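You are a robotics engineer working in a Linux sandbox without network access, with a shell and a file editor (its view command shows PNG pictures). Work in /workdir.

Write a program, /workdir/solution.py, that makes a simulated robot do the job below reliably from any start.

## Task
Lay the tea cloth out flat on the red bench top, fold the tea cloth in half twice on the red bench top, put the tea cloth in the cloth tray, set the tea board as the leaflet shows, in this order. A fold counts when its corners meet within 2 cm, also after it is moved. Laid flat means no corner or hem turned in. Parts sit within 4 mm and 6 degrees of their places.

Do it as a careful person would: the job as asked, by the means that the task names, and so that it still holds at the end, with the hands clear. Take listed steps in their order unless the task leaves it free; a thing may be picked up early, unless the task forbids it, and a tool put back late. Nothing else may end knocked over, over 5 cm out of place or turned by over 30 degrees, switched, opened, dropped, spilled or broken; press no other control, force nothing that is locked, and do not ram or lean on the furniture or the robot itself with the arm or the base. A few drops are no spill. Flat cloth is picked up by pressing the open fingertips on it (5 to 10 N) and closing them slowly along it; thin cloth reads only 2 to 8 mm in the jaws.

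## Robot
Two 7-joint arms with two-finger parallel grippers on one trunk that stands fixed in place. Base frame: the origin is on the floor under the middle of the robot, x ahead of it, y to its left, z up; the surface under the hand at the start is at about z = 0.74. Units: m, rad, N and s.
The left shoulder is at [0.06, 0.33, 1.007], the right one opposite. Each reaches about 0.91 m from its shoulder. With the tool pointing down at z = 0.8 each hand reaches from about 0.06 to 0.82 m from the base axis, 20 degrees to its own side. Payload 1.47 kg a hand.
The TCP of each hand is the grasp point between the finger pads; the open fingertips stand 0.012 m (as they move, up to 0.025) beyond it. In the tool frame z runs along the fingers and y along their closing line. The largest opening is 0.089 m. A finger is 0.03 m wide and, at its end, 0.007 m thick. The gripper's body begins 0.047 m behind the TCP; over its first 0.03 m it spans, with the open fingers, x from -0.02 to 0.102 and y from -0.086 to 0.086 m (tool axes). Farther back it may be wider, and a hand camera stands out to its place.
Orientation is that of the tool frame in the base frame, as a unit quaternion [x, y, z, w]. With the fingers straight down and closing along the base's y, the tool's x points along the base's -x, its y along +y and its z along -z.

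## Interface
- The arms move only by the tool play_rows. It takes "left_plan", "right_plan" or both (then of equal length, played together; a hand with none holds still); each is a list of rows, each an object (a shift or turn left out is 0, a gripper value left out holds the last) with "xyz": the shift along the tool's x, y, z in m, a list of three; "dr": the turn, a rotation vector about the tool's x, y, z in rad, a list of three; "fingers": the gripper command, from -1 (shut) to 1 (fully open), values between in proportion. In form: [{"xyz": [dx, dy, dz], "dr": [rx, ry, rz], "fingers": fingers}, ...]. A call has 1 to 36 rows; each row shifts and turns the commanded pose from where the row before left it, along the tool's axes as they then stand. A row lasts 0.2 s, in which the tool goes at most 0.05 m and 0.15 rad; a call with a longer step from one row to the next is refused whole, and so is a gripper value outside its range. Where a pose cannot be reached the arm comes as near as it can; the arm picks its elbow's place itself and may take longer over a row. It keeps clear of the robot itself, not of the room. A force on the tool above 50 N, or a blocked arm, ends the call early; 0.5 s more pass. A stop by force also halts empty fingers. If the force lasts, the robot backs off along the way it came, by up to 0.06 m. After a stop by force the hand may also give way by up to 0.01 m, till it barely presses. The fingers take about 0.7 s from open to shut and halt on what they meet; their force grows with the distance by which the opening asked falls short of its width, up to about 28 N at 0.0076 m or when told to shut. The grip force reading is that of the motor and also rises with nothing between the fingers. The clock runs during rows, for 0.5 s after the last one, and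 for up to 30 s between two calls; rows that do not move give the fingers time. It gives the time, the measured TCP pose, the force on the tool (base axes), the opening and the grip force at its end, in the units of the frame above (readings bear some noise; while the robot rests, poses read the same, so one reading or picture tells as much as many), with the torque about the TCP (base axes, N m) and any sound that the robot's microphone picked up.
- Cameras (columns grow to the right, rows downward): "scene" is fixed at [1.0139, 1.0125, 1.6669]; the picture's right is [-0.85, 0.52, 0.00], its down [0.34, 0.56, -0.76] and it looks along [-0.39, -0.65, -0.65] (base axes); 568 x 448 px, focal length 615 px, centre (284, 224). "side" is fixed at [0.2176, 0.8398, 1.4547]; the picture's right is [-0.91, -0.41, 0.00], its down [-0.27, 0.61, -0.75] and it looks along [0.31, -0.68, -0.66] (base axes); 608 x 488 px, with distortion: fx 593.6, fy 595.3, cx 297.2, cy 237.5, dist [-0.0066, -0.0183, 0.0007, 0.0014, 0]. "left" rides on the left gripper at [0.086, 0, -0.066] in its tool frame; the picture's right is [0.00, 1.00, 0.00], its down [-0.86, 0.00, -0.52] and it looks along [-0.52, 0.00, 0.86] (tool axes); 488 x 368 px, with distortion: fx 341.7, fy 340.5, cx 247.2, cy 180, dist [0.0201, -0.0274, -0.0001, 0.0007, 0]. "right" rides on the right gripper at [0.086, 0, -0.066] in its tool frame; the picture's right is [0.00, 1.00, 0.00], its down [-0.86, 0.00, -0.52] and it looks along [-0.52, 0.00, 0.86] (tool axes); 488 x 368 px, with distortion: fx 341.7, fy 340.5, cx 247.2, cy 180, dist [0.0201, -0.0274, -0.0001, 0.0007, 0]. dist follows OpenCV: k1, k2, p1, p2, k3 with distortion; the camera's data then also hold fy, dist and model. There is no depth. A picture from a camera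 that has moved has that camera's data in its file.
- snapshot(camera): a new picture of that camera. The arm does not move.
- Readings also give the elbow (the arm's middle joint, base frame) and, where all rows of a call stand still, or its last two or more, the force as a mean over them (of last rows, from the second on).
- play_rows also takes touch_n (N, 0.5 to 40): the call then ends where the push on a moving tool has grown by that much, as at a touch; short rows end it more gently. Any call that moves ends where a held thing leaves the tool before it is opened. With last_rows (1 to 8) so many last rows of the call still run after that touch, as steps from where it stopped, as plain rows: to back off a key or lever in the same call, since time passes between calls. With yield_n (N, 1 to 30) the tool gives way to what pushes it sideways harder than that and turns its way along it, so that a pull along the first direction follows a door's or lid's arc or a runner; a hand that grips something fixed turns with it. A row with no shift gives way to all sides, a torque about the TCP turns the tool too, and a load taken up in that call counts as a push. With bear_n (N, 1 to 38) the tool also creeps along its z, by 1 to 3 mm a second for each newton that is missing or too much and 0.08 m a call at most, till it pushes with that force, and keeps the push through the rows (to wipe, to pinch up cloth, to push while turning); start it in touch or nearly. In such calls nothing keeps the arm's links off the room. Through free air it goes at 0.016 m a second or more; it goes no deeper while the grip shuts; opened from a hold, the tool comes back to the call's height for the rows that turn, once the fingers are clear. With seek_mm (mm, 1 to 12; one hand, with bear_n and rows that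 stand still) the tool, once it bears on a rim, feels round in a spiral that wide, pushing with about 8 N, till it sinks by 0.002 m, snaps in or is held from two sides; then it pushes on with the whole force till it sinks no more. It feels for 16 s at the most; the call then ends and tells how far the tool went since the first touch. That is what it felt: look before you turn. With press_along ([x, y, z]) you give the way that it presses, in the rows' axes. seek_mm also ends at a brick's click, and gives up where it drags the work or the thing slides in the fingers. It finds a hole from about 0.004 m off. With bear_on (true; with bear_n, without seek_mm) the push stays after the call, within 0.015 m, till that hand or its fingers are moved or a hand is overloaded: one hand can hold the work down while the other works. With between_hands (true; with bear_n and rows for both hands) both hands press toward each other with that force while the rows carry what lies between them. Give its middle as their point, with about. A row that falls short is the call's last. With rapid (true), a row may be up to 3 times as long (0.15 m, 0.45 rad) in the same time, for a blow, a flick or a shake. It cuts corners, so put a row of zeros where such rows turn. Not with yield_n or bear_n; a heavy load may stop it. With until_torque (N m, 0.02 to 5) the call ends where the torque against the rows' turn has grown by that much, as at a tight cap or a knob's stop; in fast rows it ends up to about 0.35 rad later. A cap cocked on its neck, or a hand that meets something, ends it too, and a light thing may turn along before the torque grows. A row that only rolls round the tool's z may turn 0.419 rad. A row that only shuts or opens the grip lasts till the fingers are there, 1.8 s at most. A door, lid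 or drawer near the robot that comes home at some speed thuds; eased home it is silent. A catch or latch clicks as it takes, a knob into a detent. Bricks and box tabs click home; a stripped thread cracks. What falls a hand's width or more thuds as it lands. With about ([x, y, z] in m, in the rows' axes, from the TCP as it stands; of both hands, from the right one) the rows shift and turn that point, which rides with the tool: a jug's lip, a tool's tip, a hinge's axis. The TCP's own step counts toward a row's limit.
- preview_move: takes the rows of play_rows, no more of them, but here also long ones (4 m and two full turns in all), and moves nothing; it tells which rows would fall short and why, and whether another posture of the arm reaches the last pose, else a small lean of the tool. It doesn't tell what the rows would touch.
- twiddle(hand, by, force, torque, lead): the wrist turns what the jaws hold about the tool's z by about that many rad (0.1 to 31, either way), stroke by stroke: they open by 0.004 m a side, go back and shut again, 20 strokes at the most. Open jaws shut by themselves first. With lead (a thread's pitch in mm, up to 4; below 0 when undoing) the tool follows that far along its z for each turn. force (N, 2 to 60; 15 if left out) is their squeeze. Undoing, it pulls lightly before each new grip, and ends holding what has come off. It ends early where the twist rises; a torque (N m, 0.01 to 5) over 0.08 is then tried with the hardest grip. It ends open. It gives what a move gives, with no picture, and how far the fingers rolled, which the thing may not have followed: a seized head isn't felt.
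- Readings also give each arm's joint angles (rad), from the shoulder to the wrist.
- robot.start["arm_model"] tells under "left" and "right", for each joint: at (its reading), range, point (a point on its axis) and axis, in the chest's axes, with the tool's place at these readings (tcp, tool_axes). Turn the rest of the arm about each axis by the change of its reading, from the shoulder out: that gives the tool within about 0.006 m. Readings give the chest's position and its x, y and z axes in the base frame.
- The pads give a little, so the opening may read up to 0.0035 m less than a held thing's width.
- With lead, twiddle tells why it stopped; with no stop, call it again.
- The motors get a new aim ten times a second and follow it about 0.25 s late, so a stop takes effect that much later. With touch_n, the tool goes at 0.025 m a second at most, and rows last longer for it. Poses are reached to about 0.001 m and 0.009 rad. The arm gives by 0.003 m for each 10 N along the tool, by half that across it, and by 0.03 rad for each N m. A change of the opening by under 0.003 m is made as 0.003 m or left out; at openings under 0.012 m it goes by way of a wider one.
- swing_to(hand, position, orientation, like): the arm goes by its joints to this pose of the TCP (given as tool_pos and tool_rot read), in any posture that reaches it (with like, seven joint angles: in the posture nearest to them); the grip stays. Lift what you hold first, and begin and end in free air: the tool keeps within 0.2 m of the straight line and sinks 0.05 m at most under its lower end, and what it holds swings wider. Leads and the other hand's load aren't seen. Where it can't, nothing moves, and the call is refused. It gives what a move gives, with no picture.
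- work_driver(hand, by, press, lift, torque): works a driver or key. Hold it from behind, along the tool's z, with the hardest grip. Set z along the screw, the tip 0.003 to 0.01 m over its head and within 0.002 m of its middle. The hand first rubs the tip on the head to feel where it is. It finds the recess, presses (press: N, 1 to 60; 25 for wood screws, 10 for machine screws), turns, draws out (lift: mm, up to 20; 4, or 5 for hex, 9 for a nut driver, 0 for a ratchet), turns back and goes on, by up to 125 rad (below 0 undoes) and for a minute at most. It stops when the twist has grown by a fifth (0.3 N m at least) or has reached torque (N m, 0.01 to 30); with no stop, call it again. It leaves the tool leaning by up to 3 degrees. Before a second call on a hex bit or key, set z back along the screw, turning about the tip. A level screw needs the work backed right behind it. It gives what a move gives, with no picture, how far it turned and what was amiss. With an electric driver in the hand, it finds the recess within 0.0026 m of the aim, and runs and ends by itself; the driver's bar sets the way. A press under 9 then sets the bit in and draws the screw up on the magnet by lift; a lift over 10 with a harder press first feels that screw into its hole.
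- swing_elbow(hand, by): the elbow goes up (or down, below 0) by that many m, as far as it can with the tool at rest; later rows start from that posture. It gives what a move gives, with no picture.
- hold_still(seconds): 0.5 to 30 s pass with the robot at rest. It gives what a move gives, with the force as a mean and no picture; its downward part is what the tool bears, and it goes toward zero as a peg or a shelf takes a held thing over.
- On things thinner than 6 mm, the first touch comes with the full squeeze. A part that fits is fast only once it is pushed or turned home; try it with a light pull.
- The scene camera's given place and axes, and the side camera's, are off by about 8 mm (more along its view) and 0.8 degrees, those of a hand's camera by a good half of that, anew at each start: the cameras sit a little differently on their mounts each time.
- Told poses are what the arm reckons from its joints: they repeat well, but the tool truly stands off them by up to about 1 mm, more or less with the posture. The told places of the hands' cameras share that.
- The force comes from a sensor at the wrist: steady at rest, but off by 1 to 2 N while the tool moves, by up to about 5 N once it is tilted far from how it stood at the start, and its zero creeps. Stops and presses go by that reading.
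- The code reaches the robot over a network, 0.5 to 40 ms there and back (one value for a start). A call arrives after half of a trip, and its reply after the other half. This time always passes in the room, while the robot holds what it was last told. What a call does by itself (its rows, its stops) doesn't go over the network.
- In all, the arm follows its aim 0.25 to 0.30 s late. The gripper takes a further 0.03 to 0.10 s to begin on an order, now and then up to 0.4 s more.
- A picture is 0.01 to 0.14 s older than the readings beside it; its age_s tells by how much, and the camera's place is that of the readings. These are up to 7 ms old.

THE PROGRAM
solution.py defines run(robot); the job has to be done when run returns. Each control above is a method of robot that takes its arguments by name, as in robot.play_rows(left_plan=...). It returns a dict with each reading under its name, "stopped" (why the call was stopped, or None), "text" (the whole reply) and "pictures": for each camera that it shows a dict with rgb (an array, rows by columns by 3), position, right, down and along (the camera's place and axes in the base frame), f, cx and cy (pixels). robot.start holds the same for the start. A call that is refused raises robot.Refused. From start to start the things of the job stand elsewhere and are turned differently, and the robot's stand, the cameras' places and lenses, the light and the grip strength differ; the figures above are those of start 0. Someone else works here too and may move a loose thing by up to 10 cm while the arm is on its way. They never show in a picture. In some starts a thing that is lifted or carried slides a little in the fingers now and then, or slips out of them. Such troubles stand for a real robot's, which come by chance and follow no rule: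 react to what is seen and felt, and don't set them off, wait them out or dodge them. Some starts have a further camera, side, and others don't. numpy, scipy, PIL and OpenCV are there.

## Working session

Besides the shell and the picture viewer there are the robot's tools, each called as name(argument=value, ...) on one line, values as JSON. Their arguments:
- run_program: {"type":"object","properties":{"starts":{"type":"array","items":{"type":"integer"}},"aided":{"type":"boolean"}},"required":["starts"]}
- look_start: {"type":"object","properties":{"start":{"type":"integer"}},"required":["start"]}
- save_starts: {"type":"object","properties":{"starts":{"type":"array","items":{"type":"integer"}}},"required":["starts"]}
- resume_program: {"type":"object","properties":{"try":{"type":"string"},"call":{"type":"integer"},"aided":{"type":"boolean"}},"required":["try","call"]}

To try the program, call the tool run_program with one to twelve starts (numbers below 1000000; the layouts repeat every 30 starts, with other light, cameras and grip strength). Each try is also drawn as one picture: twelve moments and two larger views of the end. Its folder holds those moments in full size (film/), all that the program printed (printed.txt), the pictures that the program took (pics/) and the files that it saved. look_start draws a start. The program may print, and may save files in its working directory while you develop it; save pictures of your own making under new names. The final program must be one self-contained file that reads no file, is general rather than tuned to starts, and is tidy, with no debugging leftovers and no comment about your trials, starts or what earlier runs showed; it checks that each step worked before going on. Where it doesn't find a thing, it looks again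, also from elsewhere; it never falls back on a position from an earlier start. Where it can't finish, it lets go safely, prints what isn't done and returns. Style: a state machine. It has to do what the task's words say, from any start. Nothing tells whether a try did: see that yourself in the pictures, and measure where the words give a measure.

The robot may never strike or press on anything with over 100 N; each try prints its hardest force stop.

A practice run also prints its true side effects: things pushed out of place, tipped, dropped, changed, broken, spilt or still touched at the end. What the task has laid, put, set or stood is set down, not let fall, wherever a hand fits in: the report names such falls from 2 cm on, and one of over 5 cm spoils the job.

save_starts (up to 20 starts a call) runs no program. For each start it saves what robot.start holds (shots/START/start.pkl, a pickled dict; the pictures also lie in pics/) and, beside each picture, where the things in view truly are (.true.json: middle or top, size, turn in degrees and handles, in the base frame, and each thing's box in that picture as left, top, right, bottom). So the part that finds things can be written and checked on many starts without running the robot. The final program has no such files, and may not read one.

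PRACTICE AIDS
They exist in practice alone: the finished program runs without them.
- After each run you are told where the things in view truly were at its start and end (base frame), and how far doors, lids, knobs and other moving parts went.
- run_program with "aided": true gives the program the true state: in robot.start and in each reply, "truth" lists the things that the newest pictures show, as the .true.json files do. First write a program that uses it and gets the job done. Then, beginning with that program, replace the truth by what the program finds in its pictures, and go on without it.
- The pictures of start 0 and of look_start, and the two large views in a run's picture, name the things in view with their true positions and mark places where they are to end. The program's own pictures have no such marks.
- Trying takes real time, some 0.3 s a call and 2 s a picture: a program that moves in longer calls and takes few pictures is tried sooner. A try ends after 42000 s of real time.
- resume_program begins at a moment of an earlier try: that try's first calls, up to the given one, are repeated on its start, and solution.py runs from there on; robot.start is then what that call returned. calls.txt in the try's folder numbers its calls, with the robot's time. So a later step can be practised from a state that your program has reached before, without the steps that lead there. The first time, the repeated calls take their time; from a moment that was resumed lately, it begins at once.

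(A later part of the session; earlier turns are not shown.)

```bash
cd /workdir && cat dev/m_cloth.py
```

```text
CLOTH_SIDE = 0.295
SHUT_TIP = tip_length(0.003)
CLOTH_Z = BENCH_Z + 0.0015
PLEAT = 0.055
HEM_INSET = 0.014


def tips_at(hand, xy, height, yaw, lean=(0, 0)):
    """The pose with the shut fingertips at a height over a place of the bench."""
    return pose_at(hand, above(xy, height), yaw, lean, beyond=SHUT_TIP)


def outline_of(mask, grid):
    """The edge of a region, anticlockwise, as points 2 mm apart."""
    found = cv2.findContours(mask.astype(np.uint8), cv2.RETR_EXTERNAL, cv2.CHAIN_APPROX_NONE)[0]
    edge = max(found, key=len)[:, 0, ::-1].astype(float)
    edge = grid.low + grid.cell * ndimage.gaussian_filter1d(edge, 1.5, axis=0, mode="wrap")
    edge = np.vstack([edge, edge[:1]])
    run = np.r_[0, np.cumsum(norm(np.diff(edge, axis=0)))]
    even = np.arange(0, run[-1], 0.002)
    edge = np.c_[np.interp(even, run, edge[:, 0]), np.interp(even, run, edge[:, 1])]
    return edge if cv2.contourArea(edge.astype(np.float32), True) > 0 else edge[::-1]


def fit_line(points):
    way = np.linalg.svd(points - points.mean(0), full_matrices=False)[2][0]
    return points.mean(0), way * np.sign(way @ (points[-1] - points[0]) + 1e-12)


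def crossing(first, second):
    (p, e), (q, f) = first, second
    return p + e * np.linalg.solve(np.c_[e, -f], q - p)[0]


Hem = namedtuple("Hem", "way length")
Corner = namedtuple("Corner", "at hems skew")


def corners_of(edge):
    """The corners of an outline, with the straight edges that leave them."""
    ahead, behind = np.roll(edge, -9, 0) - edge, np.roll(edge, 9, 0) - edge
    bend = np.arctan2(ahead[:, 0] * behind[:, 1] - ahead[:, 1] * behind[:, 0], (ahead * behind).sum(1)) % (2 * PI)
    corners = []
    for i in np.flatnonzero((bend == ndimage.minimum_filter1d(bend, 15, mode="wrap")) & (bend < 2.3)):
        lines, hems = [], []
        for way in (1, -1):
            points = edge[(i + way * np.arange(160)) % len(edge)]
            count = 10
            while count < 159:
                sag = (points[3:count + 1] - points[3]) @ across(unit(points[count + 1] - points[3]))
                if abs(sag).max() > 0.003 + 0.00005 * count:
                    break
                count += 1
            lines.append(fit_line(points[3:min(count, 36)]))
            hems.append(Hem(lines[-1][1], count * 0.002))
        angle = np.arccos(np.clip(hems[0].way @ hems[1].way, -1, 1))
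        if 0.5 < angle < 2.3:
            tip = crossing(*lines)
            corners.append(Corner(tip if norm(tip - edge[i]) < 0.008 else edge[i], hems, abs(angle - PI / 2)))
    return corners


def quad_of(edge):
    """The four corners that the straight sides of a roughly rectangular outline make."""
    box = cv2.boxPoints(cv2.minAreaRect((edge * 1000).astype(np.float32))) / 1000
    lines = []
    for p, q in zip(box, np.roll(box, -1, 0)):
        along, off = (edge - p) @ unit(q - p) / norm(q - p), abs((edge - p) @ across(unit(q - p)))
        points = edge[(along > 0.1) & (along < 0.9) & (off < 0.03)]
        lines.append(fit_line(points if len(points) >= 10 else np.array([p, q])))
    return np.array([crossing(lines[i - 1], lines[i]) for i in range(4)])


def bench_tints(view):
    """The picture's tints as they differ from those of the bench."""
    green, blue, light = tints(view.rgb)
    seen = view.clear > 0
    bench = seen & (green < np.percentile(green[seen], 10) + 0.15)
    return np.dstack([layer - np.median(layer[bench]) for layer in (green, blue, light)])


def largest(mask):
    labels, count = ndimage.label(mask)
    return labels == 1 + np.argmax(np.bincount(labels.ravel())[1:]) if count else mask


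class Sight:
    """The cloth as it lies on the bench."""

    def __init__(self, view, grid, allowed):
        image, shown = view.plan(grid, BENCH_Z + 0.002, bench_tints(view))
        mask = shown & allowed & (image[..., 0] > 0.3) & (image[..., 1] > -0.17) & (image[..., 2] > -0.9)
        mask = ndimage.binary_opening(ndimage.binary_closing(mask, iterations=2))
        self.mask = largest(ndimage.binary_fill_holes(mask))
        self.area = self.mask.sum() * grid.cell ** 2
        if self.area < 0.004:
            raise Trouble("the cloth is not in view")
        self.edge = outline_of(self.mask, grid)
        self.centre = grid.points()[self.mask].mean(0)
        room = ndimage.distance_transform_edt(shown) * grid.cell
        self.corners = [c for c in corners_of(self.edge) if grid.sample(room, c.at) > 0.008]
        self.quad = quad_of(self.edge)
        self.sides = norm(self.quad - np.roll(self.quad, 1, 0))
        self.tips, self.cuts = zip(*[self.corner_near(i) for i in range(4)])
        self.tips, self.cuts = np.array(self.tips), np.array(self.cuts)

    def corner_near(self, i):
        """Where the hems at a corner of the quad meet, and how far short of that the cloth ends."""
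        corner = self.quad[i]
        out = unit(unit(corner - self.quad[i - 1]) + unit(corner - self.quad[i - 3]))
        at = np.argmax(self.edge @ out)
        lines = [fit_line(self.edge[(at + way * np.arange(14, 34)) % len(self.edge)]) for way in (1, -1)]
        if abs(lines[0][1] @ lines[1][1]) > 0.6:
            return self.edge[at], 0.05
        tip = crossing(*lines)
        return tip, (tip - self.edge[at]) @ out


def dots_of(view, quad):
    """The dark crossings of the flat cloth's pattern, as places on the bench."""
    grid = Grid(quad.min(0), quad.max(0), 0.001)
    light, shown = view.plan(grid, CLOTH_Z, tints(view.rgb)[2])
    inside = ndimage.binary_erosion(shown & grid.polygon(quad), iterations=8)
    dark = cv2.GaussianBlur(light, (0, 0), 7) - cv2.GaussianBlur(light, (0, 0), 3)
    peaks = np.argwhere(inside & (dark == ndimage.maximum_filter(dark, 19)) & (dark > 0.1))
    slope, curve = np.gradient(dark), [np.gradient(part, axis=k) for k, part in enumerate(np.gradient(dark))]
    steps = np.array([slope[k][tuple(peaks.T)] / np.minimum(curve[k][tuple(peaks.T)], -1e-6) for k in (0, 1)]).T
    return grid.low + grid.cell * (peaks - steps.clip(-1, 1))


def side_bearing(hand):
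    """The way in which a hand faces the cloth that hangs from the other."""
    return -SIDE[hand] * (PI / 2 - 0.2)


def lookup(image, pixels):
    index = np.moveaxis(np.rint(pixels).astype(int), -1, 0)
    return image[index[1].clip(0, image.shape[0] - 1), index[0].clip(0, image.shape[1] - 1)]


def hanging_mask(view):
    """The cloth that hangs into a picture taken from the side."""
    image = bench_tints(view)
    mask = (image[..., 0] > 0.25) & (image[..., 1] > -0.15) & (view.clear > 0)
    return ndimage.binary_opening(ndimage.binary_closing(mask, iterations=2))


def hung_at(pose, offsets):
    """Where points of a hanging cloth are, given from the fingertips and turning with the hand."""
    return pose[:3] + SHUT_TIP * rotation(pose)[:, 2] + offsets @ Rot.from_euler("z", pose[3]).as_matrix().T


def tip_from_views(views, clear):
    """The low point of a hanging cloth at which most pictures show a tip before the clear bench."""
    cells = np.mgrid[-0.14:0.14:0.004, -0.14:0.14:0.004, 0.012:0.13:0.004].reshape(3, -1).T
    offsets = cells - [0, 0, hung_at(views[-1][1], np.zeros(3))[2] - BENCH_Z]
    votes = np.zeros(len(cells))
    for view, pose in views:
        mask = hanging_mask(view)
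        under = cv2.dilate(np.roll(mask, 1, 0).astype(np.uint8), np.ones((10, 21), np.uint8), anchor=(10, 9))
        tips = np.argwhere(mask & (under == 0))[:, ::-1]
        tips = tips[clear(view.ground(tips, BENCH_Z))] if len(tips) else tips
        pixels = view.project(hung_at(pose, offsets))
        if len(tips):
            votes += np.exp(-spatial.KDTree(tips).query(pixels, distance_upper_bound=30)[0] ** 2 / 200)
        votes -= np.minimum(lookup(ndimage.distance_transform_edt(~mask & (view.clear > 0)), pixels) / 20, 1) ** 2
    best = np.argmax(np.where(votes > 1.3, votes - 20 * cells[:, 2], -np.inf))
    dbg(log, "votes", votes[best], cells[best])
    return offsets[best] if votes[best] > 1.3 else None


def lay_track(length, drag):
    """How far a hand still has to go, and its height, as it lays down what hangs from it."""
    arc = [(1.0, 1.0, 1.0), (0.66, 0.79, 0.5), (0.24, 0.39, 0.3), (0.06, 0.16, 0.2)]
    return ([(length + drag + 0.025, length + 0.025)]
            + [(length * far + drag * share, length * high) for far, high, share in arc] + [(0, 0.01)])


class Cloth:
    """Takes the cloth up, spreads it and folds it."""

    def __init__(self, arms, bench):
        self.arms, self.bench = arms, bench
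        self.zone = bench.zone
        self.grid = Grid(self.zone - 0.3, self.zone + 0.3, 0.0015)
        self.inward = {}

    def look(self, hand, offset=(-0.03, 0), distance=0.5):
        self.arms.move({hand: view_pose(above(self.zone + offset, 0), distance, PI, hand=hand)}, width=OPEN)
        view = self.arms.view(hand)
        sight = Sight(view, self.grid, self.bench.open_cells(self.grid))
        dbg(show_sight, self, view, sight)
        return sight

    def calibrate(self, hand, sight):
        """Uses the flat cloth's pattern to find how the hand's camera sits on its mount."""
        arms, centre = self.arms, sight.quad.mean(0)
        easy = easy_yaw(hand, centre)
        allowed = self.bench.open_cells(self.grid)
        views, marks, known, mount = [], [], None, arms.mounts[hand]
        for turn, distance, tilt in ((0, 0.48, 0.545), (1.5, 0.48, 0.545), (-1.5, 0.48, 0.545), (-1.5, 0.22, 0.2), (0, 0.22, 0.2), (1.5, 0.22, 0.2)):
            arms.move({hand: view_pose(above(centre, 0), distance, easy + turn, tilt, hand)}, width=OPEN)
            arms.wait(0.5)
            view = arms.view(hand).seat(mount)
            quad = Sight(view, self.grid, allowed).quad if distance > 0.4 else views[0].ground(corners, CLOTH_Z)[:, :2]
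            dots, origin = dots_of(view, quad), quad.mean(0)
            if known is None:
                known, corners = dots - origin, view.project(np.c_[quad, np.full(4, CLOTH_Z)])
            if min(len(dots), len(known)) < 12:
                raise Trouble("the cloth's pattern is not in view")
            gaps, nearest = spatial.KDTree(dots - origin).query(known)
            views.append(view)
            marks.append(np.where(gaps[:, None] < 0.009, view.project(np.c_[dots[nearest], np.full(len(known), CLOTH_Z)]), np.nan))
            if len(views) >= 3:
                mount, misfit = fit_mount(views, np.array(marks), CLOTH_Z)
                dbg(log, "mount", hand, len(dots), (gaps < 0.009).sum(), mount * 1000, misfit * 1000)
        if misfit > 0.001:
            raise Trouble("the views of the cloth do not agree")
        arms.mounts[hand] = mount
        arms.move({hand: rest(hand)})

    def retire(self, hands):
        self.arms.move({hand: [self.arms.pose(hand) + [0, 0, 0.08, 0, 0, 0], rest(hand)] for hand in hands})

    def holds(self, hand):
        return self.arms.width(hand) > 0.0006

    def pinch(self, grips, width, lead=1.0, lift=0.025):
        """Gathers a pleat. Each hand's grip is the place of its outer finger, the way to its inner
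        finger and its yaw; with a lead of 1 the inner finger stays put, with 0 both move alike."""
        arms = self.arms
        ways = {}
        for hand, (place, inward, yaw) in grips.items():
            middle = place + inward * (width / 2 + 0.0035)
            ways[hand] = [pose_at(hand, above(middle, z), yaw, beyond=tip_length(width)) for z in (0.12, 0.035)]
        arms.move(ways, width=width)
        for hand in grips:
            arms.shift([hand], [0, 0, BENCH_Z - 0.008 - arms.tip(hand)[2]], step=0.005, touch_n=3)
        self.inward.update({hand: rotation(arms.pose(hand)).T @ np.r_[grips[hand][1], 0] for hand in grips})
        self.slide_jaws(grips, np.r_[np.arange(width, 0.0125, -0.006), 0], lead, 9)
        arms.shift(grips, [0, 0, lift], step=0.0125)
        dbg(st, arms, "held", grips)
        return all(self.holds(hand) for hand in grips)

    def slide_jaws(self, hands, widths, lead, force):
        plans = {hand: [{}, {}] + [{"fingers": finger_command(new), "xyz": (self.inward[hand] * lead * (old - new) / 2).tolist()}
                                   for old, new in zip(widths, widths[1:])] + [{}] for hand in hands}
        self.arms.play(plans, bear_n=force)

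    def unpinch(self, hands, lead=1.0):
        """Presses the pleats on the bench and draws them out again."""
        arms = self.arms
        arms.move({hand: arms.pose(hand) + [0, 0, BENCH_Z + 0.002 - arms.tip(hand)[2], 0, 0, 0] for hand in hands}, step=0.01)
        self.slide_jaws(hands, np.r_[0.003, np.arange(0.012, PLEAT + 0.008, 0.006)], lead, 6)
        arms.shift(hands, [0, 0, 0.04], step=0.02)

    def take_ridge(self, hand, place):
        """Takes the top of the heap."""
        arms = self.arms
        arms.move({hand: [tips_at(hand, place, z, PI) for z in (0.13, 0.075)]}, width=0.04)
        arms.move({hand: tips_at(hand, place, 0.02, PI)}, step=0.005, touch_n=2)
        arms.grip([hand], 0)
        return self.holds(hand)

    def hang(self, holder, height, turn=0.0):
        """The pose in which a hand lets the cloth hang over the work place."""
        return tips_at(holder, self.zone, height, easy_yaw(holder, self.zone) + SIDE[holder] * turn)

    def hanging_tip(self, holder, height):
        """Turns the hanging cloth before the other hand's camera. Returns its lowest tip."""
        arms, viewer = self.arms, OTHER[holder]
        post = view_pose(above(self.zone, 0.1), 0.36, side_bearing(viewer), -0.55)
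        plane = np.mgrid[-0.12:0.12:0.004, 0.004:0.1:0.004]
        plane = above(self.zone, 0) + plane[0, ..., None] * np.r_[across(heading(post[3])), 0] + plane[1, ..., None] * [0, 0, 1]
        for _ in range(4):
            arms.move({holder: self.hang(holder, height, 2.0), viewer: post})
            arms.wait(0.8)
            view = arms.view(viewer)
            cloth = lookup(hanging_mask(view), view.project(plane))
            lowest = plane[cloth][:, 2].min() - BENCH_Z if cloth.sum() > 20 else 0.145
            height = float(np.clip(height + 0.055 - lowest, 0.16, 0.47))
            if lowest < 0.1:
                break
        views = []
        for turn in np.linspace(2.0, -1.0, 6):
            arms.move({holder: self.hang(holder, height, turn)})
            arms.wait(0.6)
            views.append((arms.view(viewer), arms.pose(holder)))
        tip = tip_from_views(views, lambda points: abs(points[:, :2] - self.zone).max(1) < 0.22)
        tip = dbg(check_tip, self, views, tip)
        return tip

    def take_tip(self, holder, tip):
        """The free hand takes a hanging tip from the side, and the holder lets go."""
        arms, taker = self.arms, OTHER[holder]
        length = -tip[2]
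        way = heading(side_bearing(taker))
        ahead = np.r_[way, 0]
        pose = min((self.hang(holder, length + 0.13, turn) for turn in np.linspace(-1.0, 2.2, 17)),
                   key=lambda pose: hung_at(pose, tip) @ ahead + 0.005 * heading(pose[3])[1] * SIDE[holder])
        aim = hung_at(pose, tip) + [0, 0, 0.012]

        def sideways(point):
            return pose_at(taker, point, angle_of(way), way * (PI / 2 - 0.3), beyond=0.008)

        arms.move({holder: pose, taker: sideways(aim - 0.15 * ahead + [0, 0, 0.04])})
        arms.move({taker: sideways(aim - 0.06 * ahead)}, width=0.075)
        arms.move({taker: sideways(aim)}, step=0.02)
        arms.grip([taker], 0)
        dbg(st, arms, "air")
        if not self.holds(taker):
            arms.shift([taker], -0.15 * ahead + [0, 0, 0.04], width=OPEN)
            return holder
        span = max(0.75 * length, 0.1)
        arms.move({hand: tips_at(hand, self.zone + [0, SIDE[hand] * span / 2], 0.4, -SIDE[hand] * PI / 2, [0, -SIDE[hand] * 0.45])
                   for hand in HANDS}, step=0.03)
        arms.grip([holder], OPEN)
        arms.shift([holder], [0, SIDE[holder] * 0.15, 0.03])
        return taker

    def lay_kite(self, holder, length):
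        """Lays down what hangs from one hand, so that its lowest corner trails flat."""
        side = SIDE[holder]
        end = np.array([max(self.zone[0] - 0.2, self.bench.near + 0.01), self.zone[1] + side * 0.15])
        depth = min(self.bench.far - 0.04, self.zone[0] + 0.2) - end[0]
        trail = heading(-side * max(np.arccos(min(depth / (length + 0.07), 1)), 0.5))
        poses = [tips_at(holder, end + trail * far, high, -side * PI / 2) for far, high in lay_track(length, 0.045)]
        self.arms.move({holder: poses[0], OTHER[holder]: rest(OTHER[holder])})
        self.arms.move({holder: poses[1:]}, step=0.03)
        return trail

    def grip_yaw(self, hand, place, way, turn):
        """The yaw for jaws that close along a way and are to be turned afterwards."""
        def cost(yaw):
            strain = max(abs(twist(hand, place, yaw)), abs(twist(hand, place, yaw) + turn), 2.2)
            return strain + max(heading(yaw + turn)[1] * SIDE[hand], 0) + 0.05 * np.cos(yaw + turn)
        return min((angle_of(way) + PI / 2, angle_of(way) - PI / 2), key=cost)

    def pinch_hem(self, hand, corner, hem, width, skip=0.0):
        """Pinches along a hem while the other hand holds the cloth."""
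        way, other = corner.hems[hem].way, corner.hems[1 - hem].way
        place = corner.at + way * (0.008 + skip) + HEM_INSET * unit(other - way * (other @ way))
        turn = wrap(PI / 2 - angle_of(SIDE[hand] * (place + way * width - self.arms.tip(OTHER[hand])[:2])))
        yaw = self.grip_yaw(hand, place, way, turn)
        dbg(log, "  gap", self.arms.clearance(hand, tips_at(hand, place + way * width / 2, 0, yaw)), twist(hand, place, yaw), turn)
        return self.pinch({hand: (place, way, yaw)}, width)

    def stretch(self, most):
        arms = self.arms
        apart = arms.tip("left") - arms.tip("right")
        arms.move({hand: arms.pose(hand) + np.r_[SIDE[hand] * unit(apart) * (most - norm(apart)) / 2, 0, 0, 0] for hand in HANDS},
                  step=0.005, touch_n=1.5)
        dbg(log, "stretch", norm(apart), norm(arms.tip("left") - arms.tip("right")))
        return norm(arms.tip("left") - arms.tip("right"))

    def lay_pair(self, trail, length, most, fixed=None, aside=0.0):
        """Lifts what both hands hold, squares it to the robot and lays it down, trailing to +x or -x."""
        arms = self.arms
        apart = (arms.tip("left") - arms.tip("right"))[:2]
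        middle = (arms.tip("left") + arms.tip("right"))[:2] / 2
        turn = wrap(PI / 2 - angle_of(apart))
        yaws = {hand: arms.pose(hand)[3] for hand in HANDS}
        turns = {hand: 0 if hand == fixed else turn for hand in HANDS}

        def both(centre, high, span, done, lean):
            line = heading(angle_of(apart) + done * turn)
            return {hand: tips_at(hand, centre + SIDE[hand] * line * span / 2, high, yaws[hand] + done * turns[hand],
                                  -SIDE[hand] * lean * line) for hand in HANDS}

        def follow(stages, step):
            arms.move({hand: [stage[hand] for stage in stages] for hand in HANDS}, step=step)

        end = np.array([self.zone[0] - trail * (CLOTH_SIDE / 2 - HEM_INSET), self.zone[1] + aside])
        room = self.bench.far - 0.03 - end[0] if trail > 0 else end[0] - 0.2
        track = lay_track(length, np.clip(room - length - 0.025, 0.01, 0.05))
        start, top = end + [trail * track[0][0], 0], track[0][1] + 0.02
        span = min(norm(apart) - 0.005, 0.29)
        lifted = middle + 0.6 * (self.zone - middle)
        follow([both(middle, 0.08, span, 0, 0.1), both(lifted, top, span, 0, 0.2)]
               + [both(lifted + done * (start - lifted), top, span, done, 0.2) for done in (0.25, 0.5, 0.75, 1)], 0.035)
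        span = self.stretch(most) - 0.004
        follow([both(end + [trail * far, 0], high, span, 1, 0.2 * min(high / 0.1, 1)) for far, high in track[:-1]]
               + [both(end, 0.028, span, 1, 0), both(end, 0.006, span - 0.03, 1, 0)], 0.03)

    def pinch_pair(self, first, second, body):
        """Pinches both ends of a hem. Returns the way in which the cloth will trail."""
        options = []
        for left, right in ((first, second), (second, first)):
            line = unit(left - right)
            turn = wrap(PI / 2 - angle_of(line))
            inset = HEM_INSET * across(line) * np.sign(across(line) @ body)
            grips = {}
            for hand, corner in (("left", left), ("right", right)):
                place = corner + inset - SIDE[hand] * 0.008 * line
                grips[hand] = (place, -SIDE[hand] * line, self.grip_yaw(hand, place, line, turn))
            strain = sum(max(reach(hand, grips[hand][0]) - 0.66, 0) for hand in HANDS)
            options.append((abs(turn) + 10 * strain, grips, -np.sign(across(line) @ body)))
        _, grips, trail = min(options, key=lambda option: option[0])
        dbg(log, "pair", grips, trail)
        return trail if self.pinch(grips, PLEAT) else 0

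    def pull_apart(self, first, second, by):
        """Presses on two places of the cloth and draws them apart."""
        arms = self.arms
        places = dict(zip(HANDS, (first, second) if first[1] > second[1] else (second, first)))
        line = unit(places["left"] - places["right"])
        yaws = {hand: self.grip_yaw(hand, places[hand], across(line), 0) for hand in HANDS}
        arms.move({hand: [tips_at(hand, places[hand], z, yaws[hand]) for z in (0.1, 0.025)] for hand in HANDS}, width=0.016)
        for hand in HANDS:
            arms.shift([hand], [0, 0, -0.033], step=0.005, touch_n=2)
        count = int(by / 0.008) + 1
        arms.play({hand: [{}] + [{"xyz": (rotation(arms.pose(hand)).T @ np.r_[SIDE[hand] * line * by / 2 / count, 0]).tolist()}] * count
                   for hand in HANDS}, bear_n=4)
        dbg(st, arms, "pulled")
        arms.move({hand: [arms.pose(hand) + [0, 0, z, 0, 0, 0] for z in (0.02, 0.1)] for hand in HANDS}, step=0.03)

    def smooth(self, sight):
        for i in (0, 1):
            first, second = sight.tips[i], sight.tips[i + 2]
            line = unit(second - first)
            self.pull_apart(first + 0.035 * line, second - 0.035 * line, np.clip(0.43 - norm(second - first), 0.012, 0.09))
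            self.retire(HANDS)

    def set_fold_down(self, ends, trail, length, lean=0.95, drag=0.03, floor=0.0):
        """Lays down the halves that hang from a fold and slips the fingers off it."""
        arms = self.arms
        track = lay_track(length, drag)
        ways = {hand: [tips_at(hand, end + trail * far, floor + max(high, 0.02), yaw, trail * lean * (1 - (high - 0.01) / track[0][1]))
                       for far, high in track] for hand, (end, yaw) in ends.items()}
        top = floor + track[0][1] + 0.03
        arms.move({hand: [tips_at(hand, arms.tip(hand), top, arms.pose(hand)[3]), way[0] + [0, 0, 0.03, 0, 0, 0], way[0]]
                   for hand, way in ways.items()}, step=0.03)
        dbg(scene, arms)
        arms.move({hand: way[1:] for hand, way in ways.items()}, step=0.02)
        dbg(log, "joints", arms.last["left_joint angles"], arms.last["right_joint angles"])
        arms.grip(ends, 0.016)
        arms.move({hand: arms.pose(hand) - np.r_[0.05 * rotation(arms.pose(hand))[:, 2], 0, 0, 0] for hand in ends}, step=0.015)
        self.retire(ends)

    def pinch_fold(self, middles, way, yaws, thickest):
        """Pinches the line of a fold, anew a little aside where the pleat comes up lopsided."""
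        todo = list(middles)
        for aside in (0, 0.005, -0.005):
            self.pinch({hand: (middles[hand] + way * (aside - 0.0335), way, yaws[hand]) for hand in todo}, 0.06, 0, 0.008)
            todo = [hand for hand in todo if not 0.0006 < self.arms.width(hand) < thickest]
            if not todo:
                return True
            self.unpinch(todo, lead=0)
        return False

    def fold_first(self, sight):
        middles = (sight.quad + np.roll(sight.quad, 1, 0)) / 2
        ends = {hand: middles[np.argmax(SIDE[hand] * middles[:, 1])] for hand in HANDS}
        line = unit(ends["left"] - ends["right"])
        ends = {hand: ends[hand] - SIDE[hand] * 0.012 * line for hand in HANDS}
        span = norm(ends["left"] - ends["right"])
        dbg(log, "fold line", ends)
        if not self.pinch_fold(ends, -across(line), {hand: angle_of(-SIDE[hand] * line) for hand in HANDS}, 0.006):
            return False
        end = np.array([np.clip(0.5, self.zone[0] - 0.1, self.zone[0] + 0.02), self.zone[1]])
        self.set_fold_down({hand: (end + [0, SIDE[hand] * span / 2], -SIDE[hand] * PI / 2) for hand in HANDS}, heading(0), 0.125)
        return True

    def fold_second(self, sight, hand="left"):
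        centre = sight.quad.mean(0)
        sides = sight.quad - np.roll(sight.quad, 1, 0)
        way = unit(sides[np.argmax(norm(sides))])
        way = way * np.sign(-SIDE[hand] * way[1])
        yaw = self.grip_yaw(hand, centre, way, 0)
        if not self.pinch_fold({hand: centre}, way, {hand: yaw}, 0.008):
            return False
        self.set_fold_down({hand: (np.array([self.zone[0], centre[1]]) - way * 0.04, yaw)}, way, 0.13)
        return True

    def carry_to_tray(self, sight, fold_way, tray, tray_yaw, hand="left"):
        """Takes the folded cloth by its last fold and lays it into the tray."""
        middles = (sight.quad + np.roll(sight.quad, 1, 0)) / 2
        fold = middles[np.argmin(middles @ fold_way)]
        way = unit(sight.quad.mean(0) - fold)
        yaw = self.grip_yaw(hand, fold, way, 0)
        if not self.pinch({hand: (fold - 0.012 * way, way, yaw)}, 0.04):
            return False
        outward = unit(tray - SHOULDER[hand][:2])
        turn = min((wrap(tray_yaw + k * PI / 2 - angle_of(way)) for k in range(4)),
                   key=lambda turn: max(abs(twist(hand, tray, yaw + turn)), 2.0) - 0.3 * heading(angle_of(way) + turn) @ outward)
        trail = heading(angle_of(way) + turn)
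        self.set_fold_down({hand: (tray - trail * 0.048, yaw + turn)}, trail, 0.12, 0.8, 0.0, 0.005)
        return True
```

```bash
cd /workdir && cat dev/e25.py dev/x_dbg.py dev/x_truth.py dev/m_view.py
```

```text
def overlay(a, h, y, tag):
    v = a.view(h); spread(a, tag); im = v.rgb[..., ::-1].copy(); C = np.array(truth(a.shot, 'tea cloth')[0]['own_corners']); log(C[2:].round(3).tolist())
    for x in np.arange(0.36, 0.501, 0.02):
        for z in np.arange(0, 0.101, 0.02): cv2.circle(im, tuple(v.project([x, y, BENCH_Z + z]).astype(int).tolist()), 1, (0, 255, 0) if abs(x - 0.42) > 0.001 else (0, 255, 255), -1)
    save_o(im[:326, 44:444])
def go(robot):
    a = Arms(robot); b = old_bench('017_start%d' % START); c = Cloth(a, b); V = variant()
    a.mounts = pickle.load(open('/workdir/runs/020_start54/mounts.pkl', 'rb'))
    X, Y = np.eye(2); u, v = -Y, X
    AB, CD = np.array([0.355, 0.192]), np.array([0.355, -0.102])
    lift, chord, gz, L, roll = [(0.085, 0.062, 0.032, 0.8, 0.55), (0.095, 0.055, 0.035, 0.85, 0.65), (0.075, 0.065, 0.026, 0.72, 0.4)][V]
    a.grip(['right'], 0.016); p = a.pose('right')
    R = AB + 0.077 * u
    a.move({'right': [p - np.r_[0.03 * rotation(p)[:, 2], 0, 0, 0], tips_at('right', [0.5, -0.1], 0.12, PI / 2, 0.3 * Y)]})
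    def ridge(xy, z, k=0.4): return tips_at('right', xy, z, PI / 2, -0.5 * u - k * v)
    a.move({'left': tips_at('left', AB + 0.024 * u + 0.107 * v, 0.06, -PI / 2, -0.5 * v), 'right': ridge(R + 0.135 * v + 0.04 * u, 0.1)}, step=0.02)
    a.grip(['right'], 0.045); log('gap', a.clearance('right', ridge(R + 0.11 * v + 0.008 * u, 0.025)))
    side_shot(a, 'right', 'ridge')
    a.move({'right': ridge(R + 0.11 * v + 0.008 * u, 0.025)}, step=0.015)
    a.grip(['right'], 0); log('width', a.width('right'))
    a.grip(['left'], 0.016); p = a.pose('left')
    yaw = PI - roll
    def take(xy, z, w=0.04): return pose_at('left', above(xy, z), yaw, L * u, tip_length(w))
    G = AB + np.sqrt(chord ** 2 - gz ** 2) * v
    a.move({'left': [p - np.r_[0.035 * rotation(p)[:, 2], 0, 0, 0], tips_at('left', AB + 0.13 * v - 0.05 * u, 0.13, -PI / 2 - 0.3, -0.2 * v + 0.3 * u), take(G - 0.05 * u, 0.1)]})
    a.move({'right': ridge(R + (0.11 - 0.5 * (lift - 0.05)) * v + 0.014 * u, lift - 0.025)}, step=0.015)
    a.move({'left': take(G - 0.04 * u, gz + 0.01)}, width=0.04); overlay(a, 'left', AB[1], 'raised')
    log('gap', a.clearance('left', take(G + 0.018 * u, gz - 0.005)))
    a.move({'left': [take(G - 0.02 * u, gz - 0.005), take(G + 0.018 * u, gz - 0.005)]}, step=0.01)
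    a.grip(['left'], 0); log('width', a.width('left')); overlay(a, 'left', AB[1], 'shut')
    P = AB + chord * v + 0.016 * u; Q = CD + chord * v - 0.016 * u
    a.move({'left': tips_at('left', P, 0.024, PI, 0.7 * u), 'right': ridge(R + 0.122 * v, 0.018, 0.6)}, step=0.01)
    a.grip(['right'], 0.02); p = a.pose('right')
    a.move({'right': [p - np.r_[0.035 * rotation(p)[:, 2], 0, 0, 0], ridge(R + 0.14 * v + 0.1 * u, 0.15, 0), rest('right')]}); side_shot(a, 'left', 'free')
    high, endlean = 0.05, 0.4
    way = [tips_at('left', P + 0.03 * u, high, PI, 0.3 * u), tips_at('left', P + 0.09 * u, high, PI, -endlean * 0.6 * u), tips_at('left', Q - 0.08 * u, high - 0.01, PI, -endlean * u), tips_at('left', Q - 0.02 * u, 0.024, PI, -endlean * u), tips_at('left', Q, 0.018, PI, -endlean * u)]
    a.move({'left': way}, step=0.02)
    a.grip(['left'], 0.02)
    a.move({'left': [way[-1] - np.r_[0.03 * rotation(way[-1])[:, 2], 0, 0, 0], tips_at('left', Q + 0.02 * u, 0.1, PI)]}, step=0.015)
    top_shot(a, 'left', [0.43, -0.03], 'end')
def dbg(f, *args): return f(*args)
def save_o(im):
    save_o.n += 1; cv2.imwrite('o%02d.png' % save_o.n, im)
save_o.n = 0
def show_sight(self, v, s):
    G = self.grid; a = self.arms; C = cl(a)
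    im = v.plan(G, BENCH_Z + 0.002)[0][::-1, ::-1, ::-1].copy()
    def px(p): return tuple(np.round(np.array(G.shape) - 1 - (p[:2] - G.low) / G.cell).astype(int)[::-1].tolist())
    for k in s.corners:
        for e, l in k.hems: cv2.line(im, px(k.at), px(k.at + e * l), (0, 255, 0) if k.skew < 0.22 else (255, 128, 0), 1)
    if C is not None:
        for k, q in enumerate(C): cv2.circle(im, px(q), 4, (0, 255, 255), 1); cv2.putText(im, str(k), px(q + 0.005), 0, 0.5, (0, 255, 255), 1)
        t = truth(a.shot, 'tea cloth')[0]
        cv2.putText(im, 'open %.2f top %.3f A %.2f' % (t['lies_open'], t['top_z'], s.area / .295 ** 2), (5, 390), 0, 0.6, (0, 255, 255), 1)
    save_o(im); log('  o%d' % save_o.n, 'sides', s.sides, 'area %.3f' % (s.area / .295 ** 2), 'cuts', s.cuts, 'true', C is not None and norm(C - np.roll(C, 1, 0)), C is not None and norm(C[:2] - C[2:]))
def check_tip(self, views, tip):
    a = self.arms; C = cl(a)
    check_tip.n += 1
    pickle.dump(([(v.__dict__, p) for v, p in views], tip, C, self.zone), open('tip%d.pkl' % check_tip.n, 'wb'))
    if C is None: return tip
    p = views[-1][1]; C = (C - hung_at(p, np.zeros(3))) @ Rot.from_euler('z', p[3]).as_matrix(); tip = np.zeros(3) if tip is None else tip; c = C[np.argmin(norm(C - tip))]; log('tip', tip, 'err', tip - c, 'depths', np.sort(-C[:, 2]))
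    return tip if norm(tip - c) < 0.035 else C[np.argmin(C[:, 2])]
check_tip.n = 0
class TruthBench:
    def __init__(self, a, clear=True):
        W, free, self.room, self.parts = truth_world(a)
        self.zone, half = choose_zone(free, self.parts)
        self.heap = np.array(truth(W, 'tea cloth')[0]['centre'][:2]); self.near = truth(W, 'red bench top')[0]['top'][0] - 0.395
        P = MAP.points(); L = truth(W, 'leaflet')
        m = rect_mask(L[0]) & (abs(P[..., 1] - self.zone[1]) < 0.2) if L else np.zeros(MAP.shape, bool)
        self.far = P[m][:, 0].min() if m.any() else 1.0
        self.W = W; log('near', self.near, 'far', self.far)
        if clear: clear_zone(a, self.zone, self.room, self.parts, self.heap)
        pickle.dump(self.__dict__, open('world.pkl', 'wb'))
    def open_cells(self, G):
        ok = MAP.sample(self.room, G.points()) > 0.004
        for k, p in self.parts: ok &= norm(G.points() - p) > 0.05
        return ok
def old_bench(run):
    b = TruthBench.__new__(TruthBench); b.__dict__.update(pickle.load(open('/workdir/runs/%s/world.pkl' % run, 'rb')))
    pickle.dump(b.__dict__, open('world.pkl', 'wb')); return b
def run(robot):
    try: go(robot)
    except Exception:
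        import traceback; log(traceback.format_exc()[-600:])
def variant():
    f = '/workdir/dev/variant.txt'; n = int(open(f).read())
    if 'runs' in os.getcwd(): open(f, 'w').write(str(n + 1))
    log('variant', n); return n
def spread(a, tag=''):
    t = truth(a.shot, 'tea cloth')
    if not t: return log(tag, 'not seen')
    C = np.array(t[0]['own_corners']); D = C[:, None] - C[None]
    log(tag, 'max2d %.0f max3d %.0f' % (1000 * norm(D[..., :2]).max(), 1000 * norm(D).max()), np.round(1000 * (C - [*C.mean(0)[:2], .74])).astype(int).tolist(), 'top', t[0]['top_z'])
def side_shot(a, h, tag=''):
    v = a.view(h); spread(a, tag); save_o(cv2.resize(v.rgb[:300, 60:428, ::-1], (400, 326)))
def top_shot(a, h, p, tag='', d=0.3):
    a.move({h: view_pose(above(p, 0), d, PI, hand=h)}, width=OPEN); v = a.view(h); spread(a, tag)
    G = Grid(np.asarray(p) - 0.13, np.asarray(p) + 0.13, 0.0008); im = v.plan(G, BENCH_Z + 0.005)[0][::-1, ::-1, ::-1].copy()
    for t in truth(a.shot, 'tea cloth'):
        for k, q in enumerate(np.array(t['own_corners'])):
            q = v.ground(v.project(q), BENCH_Z + 0.005); px = tuple(np.round(np.array(G.shape) - 1 - (q[:2] - G.low) / G.cell).astype(int)[::-1].tolist())
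            cv2.circle(im, px, 2, (0, 255, 255), -1); cv2.putText(im, str(k), (px[0] + 3, px[1] - 3), 0, 0.4, (0, 255, 255), 1)
    save_o(im); return v
KIND = {'tasting cup': 'cup', 'brewing pot': 'pot', 'tea strainer': 'strainer', 'pot lid': 'lid', 'leaf caddy': 'caddy'}
SIZE = {'cup': (0.044, 0.038), 'pot': (0.058, 0.062), 'strainer': (0.058, 0.045), 'lid': (0.051, 0.03), 'caddy': (0.044, 0.064)}
MAP = Grid([0.1, -0.95], [1.2, 1.15], 0.005)
def rect_mask(t, grow=0):
    c = np.array(t.get('centre', t.get('top'))[:2]); u = heading(np.radians(t['yaw'])); P = MAP.points() - c
    return (abs(P @ u) < t['size'][0] / 2 + grow) & (abs(P @ across(u)) < t['size'][1] / 2 + grow)
def reach(hand, xy): return norm(np.asarray(xy)[..., :2] - SHOULDER[hand][:2])
def truth_world(a):
    T = []
    def add(rep):
        for t in rep['truth']:
            k = t.get('centre', t.get('top'))
            if not any(u['name'] == t['name'] and norm(np.subtract(u.get('centre', u.get('top')), k)) < .02 for u in T): T.append(t)
    add(a.robot.start)
    a.swing('left', pose_at('left', [0.40, 0.42, 1.1], PI)); a.swing('right', pose_at('right', [0.40, -0.3, 1.1], PI))
    if not any(t['name'] == 'leaflet' for t in T) or len([t for t in T if t['name'] in KIND]) < 8 or not any(t['name'] == 'cloth tray' for t in T):
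        a.move({'left': view_pose([0.72, 0.3, BENCH_Z], 0.62, PI, 0.95), 'right': view_pose([0.65, -0.12, BENCH_Z], 0.62, PI, 0.95)})
        for h in HANDS: a.view(h); add(a.shot)
        a.move({'left': pose_at('left', [0.40, 0.42, 1.1], PI), 'right': pose_at('right', [0.40, -0.3, 1.1], PI)})
    W = {'truth': T}
    free = rect_mask(truth(W, 'red bench top')[0])
    for t in T:
        if t['name'] in ('leaflet', 'cloth tray', 'tea board'): free &= ~rect_mask(t)
    log('leaflet', truth(W, 'leaflet'))
    room = ndimage.distance_transform_edt(free) * MAP.cell
    parts = [[KIND[t['name']], np.array(t['centre'][:2])] for t in T if t['name'] in KIND]
    return W, free, room, parts
def choose_zone(free, parts):
    box = ndimage.distance_transform_cdt(free, 'chessboard') * MAP.cell
    P = MAP.points()
    cost = 8 * np.maximum(0.21 - box, 0)
    for h in HANDS: cost += 6 * np.maximum(reach(h, P + [0.15, SIDE[h] * 0.06]) - 0.70, 0)
    cost += 0.5 * norm(P - [0.48, 0.0])
    for k, p in parts: cost += 0.03 * (abs(P - p).max(-1) < 0.25)
    i = np.unravel_index(np.argmin(cost), cost.shape); log('zone', P[i], box[i])
    return P[i], box[i]
def clear_zone(a, zone, room, parts, heap):
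    P = MAP.points()
    for part in sorted(parts, key=lambda p: p[1][1]):
        kind, p = part
        if abs(p - zone).max() > 0.245 and norm(p - heap) > 0.17: continue
        best = (9, None, None)
        for h in HANDS:
            if reach(h, p) > 0.70: continue
            ok = (room > 0.05) & (abs(P - zone).max(-1) > 0.26) & (reach(h, P) < 0.68) & (reach(h, P) > 0.25) & (norm(P - heap) > 0.19)
            for k, q in parts:
                if q is not p: ok &= norm(P - q) > 0.08
            cost = np.where(ok, norm(P - p) + 0.3 * reach(h, p), 9); i = np.unravel_index(np.argmin(cost), cost.shape)
            if cost[i] < best[0]: best = (cost[i], h, P[i])
        _, h, q = best; d, ht = SIZE[kind]; log('move', kind, p, h, q)
        others = np.array([r for k, r in parts if r is not p] + [heap])
        def yaw_for(p):
            return max(easy_yaw(h, p) + np.arange(-1.5, 1.6, 0.25), key=lambda y: min(0.06, min(norm(others - p - s * 0.045 * across(heading(y))).min() for s in (-1, 1))) - 0.002 * abs(twist(h, p, y)))
        z = max(ht - 0.01, 0.03); y0, y1 = yaw_for(p), yaw_for(q)
        a.move({h: [pose_at(h, above(p, 0.13), y0), pose_at(h, above(p, z), y0)]}, width=d + 0.024)
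        a.grip([h], 0)
        w0 = a.width(h)
        try: a.move({h: [pose_at(h, above(p, z + 0.07), y0), pose_at(h, above(q, z + 0.07), y1), pose_at(h, above(q, z + 0.02), y1), pose_at(h, above(q, z + 0.0005), y1)]})
        except Trouble as e:
            log('SLIP', w0, e, a.pose(h)); a.move({h: view_pose(above(p, 0), 0.3, PI)}, width=OPEN); a.view(h)
            t = min((t for t in a.shot['truth'] if KIND.get(t['name']) == kind), key=lambda t: norm(np.array(t['centre'][:2]) - p)); log(t)
            part[1] = np.array(t['centre'][:2]); return clear_zone(a, zone, room, parts, heap)
        log('   w', a.width(h))
        a.grip([h], d + 0.024)
        a.move({h: pose_at(h, above(q, 0.14), y1)})
        if h == 'left' or q[1] > -0.2: a.move({h: rest(h)})
        part[1] = q
    a.move({h: rest(h) for h in HANDS})
def rest(h): return pose_at(h, [0.38, 0.45 * SIDE[h], 1.02], PI)
def cl(a):
    t = truth(a.shot, 'tea cloth')
    if t: log('   cloth', np.array(t[0]['own_corners']).tolist(), 'open', t[0]['lies_open'], 'top', t[0]['top_z'])
    return np.array(t[0]['own_corners']) if t else None
def st(a, tag, hs=HANDS):
    l = a.last
    log(tag, 't', l['time'], *[f"| {h[0]} {a.tip(h)} F{a.force(h)} w{l[h+'_width']}" for h in hs], (l['stopped'] or '')[:20])
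def scene(a):
    a.shot = a.robot.snapshot(camera='scene'); return cl(a)
class View:
    """One picture of a hand's camera, with its geometry."""

    def __init__(self, picture, width, mount=np.zeros(6)):
        self.rgb = picture["rgb"]
        self.told = np.array(picture["position"], float), np.array([picture["right"], picture["down"], picture["along"]], float).T
        self.seat(mount)
        self.K = np.array([[picture["f"], 0, picture["cx"]], [0, picture.get("fy", picture["f"]), picture["cy"]], [0, 0, 1.0]])
        self.dist = np.array(picture.get("dist", np.zeros(5)), float)
        self.clear = np.full(self.rgb.shape[:2], 255, np.uint8)
        end = tip_length(width) + 0.003
        for side in (-1, 1):
            box = [[x, side * (width / 2 + y), z] for x in (-0.018, 0.018)
                   for y, z in ((-0.003, end), (0.011, end), (-0.003, -0.05), (0.034, -0.05))]
            outline = self.pixels((np.array(box) - CAMERA_AT) @ CAMERA_AXES)
            cv2.fillConvexPoly(self.clear, cv2.convexHull(outline.astype(np.int32)), 0)

    def seat(self, mount):
        """Corrects the told place of the camera by a shift and a turn in its own axes."""
        eye, axes = self.told
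        self.eye, self.axes = eye + axes @ mount[:3], axes @ Rot.from_rotvec(mount[3:]).as_matrix()
        return self

    def hide(self, centres, radii):
        """Marks what lies behind these balls as not shown."""
        seen = (centres - self.eye) @ self.axes
        for spot, pixel, radius in zip(seen, self.pixels(seen), radii):
            if spot[2] > 0.03 and norm(spot[:2]) < 1.1 * spot[2] + radius:
                size = self.K[0, 0] * radius * norm(spot) / spot[2] ** 2
                cv2.circle(self.clear, tuple(int(v) for v in pixel), int(size), 0, -1)

    def pixels(self, seen):
        depth = np.maximum(seen[..., 2], 1e-3)
        x, y = seen[..., 0] / depth, seen[..., 1] / depth
        r = np.minimum(x * x + y * y, 1.2)
        k1, k2, p1, p2, k3 = self.dist
        gain = 1 + r * (k1 + r * (k2 + r * k3))
        u = x * gain + 2 * p1 * x * y + p2 * (r + 2 * x * x)
        v = y * gain + p1 * (r + 2 * y * y) + 2 * p2 * x * y
        return np.stack([self.K[0, 0] * u + self.K[0, 2], self.K[1, 1] * v + self.K[1, 2]], -1)

    def project(self, points):
        return self.pixels((np.asarray(points, float) - self.eye) @ self.axes)

    def ground(self, pixels, z):
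        """Where the rays through the pixels meet the level z."""
        pixels = np.asarray(pixels, float)
        flat = cv2.undistortPoints(pixels.reshape(-1, 1, 2), self.K, self.dist).reshape(-1, 2)
        rays = np.c_[flat, np.ones(len(flat))] @ self.axes.T
        return (self.eye + rays * ((z - self.eye[2]) / rays[:, 2])[:, None]).reshape(pixels.shape[:-1] + (3,))

    def plan(self, grid, z, image=None):
        """The picture drawn onto a level grid, and which cells it shows."""
        pixels = self.project(np.dstack([grid.points(), np.full(grid.shape, z)])).astype(np.float32)
        return (cv2.remap(self.rgb if image is None else image, pixels, None, cv2.INTER_LINEAR),
                cv2.remap(self.clear, pixels, None, cv2.INTER_NEAREST) > 0)


class Grid:
    """Square cells over a part of the bench; rows run along x and columns along y."""

    def __init__(self, low, high, cell):
        self.low, self.cell = np.asarray(low, float), cell
        self.shape = tuple(np.ceil((np.asarray(high) - self.low) / cell).astype(int))

    def points(self):
        return self.low + self.cell * np.moveaxis(np.indices(self.shape), 0, -1)

    def polygon(self, corners):
        index = np.rint(16 * (np.asarray(corners)[:, ::-1] - self.low[::-1]) / self.cell).astype(np.int32)
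        return cv2.fillPoly(np.zeros(self.shape, np.uint8), [index], 1, shift=4) > 0

    def sample(self, image, points, outside=0.0):
        index = (np.asarray(points, float)[..., :2] - self.low) / self.cell
        values = ndimage.map_coordinates(image, index.reshape(-1, 2).T, output=np.float32, order=1, cval=outside)
        return values.reshape(index.shape[:-1])


def tints(rgb, blur=0.8):
    """Green over red, blue over green, and brightness, all as logarithms."""
    level = np.log(cv2.GaussianBlur(rgb.astype(np.float32), (0, 0), blur) + 6)
    return level[..., 1] - level[..., 0], level[..., 2] - level[..., 1], level.mean(-1)


def fit_mount(views, marks, z):
    """Finds the camera's seat on its mount that makes all views agree about marks on a level.
    marks holds a pixel for each view and mark, or NaN. Returns the seat and the typical misfit."""
    seen = np.isfinite(marks[..., 0])
    marks, seen = marks[:, seen.sum(0) > 1], seen[:, seen.sum(0) > 1]

    def misfit(mount):
        places = np.array([view.seat(mount).ground(np.nan_to_num(pixels), z)[:, :2] for view, pixels in zip(views, marks)])
        means = (places * seen[..., None]).sum(0) / seen.sum(0)[:, None]
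        return (places - means)[seen].ravel()

    spread = np.r_[0.004, 0.004, 0.008, 0.008, 0.008, 0.008]
    fit = optimize.least_squares(lambda x: np.r_[misfit(x * spread) / 0.0005, x], np.zeros(6), loss="soft_l1")
    return fit.x * spread, np.median(abs(misfit(fit.x * spread)))
```

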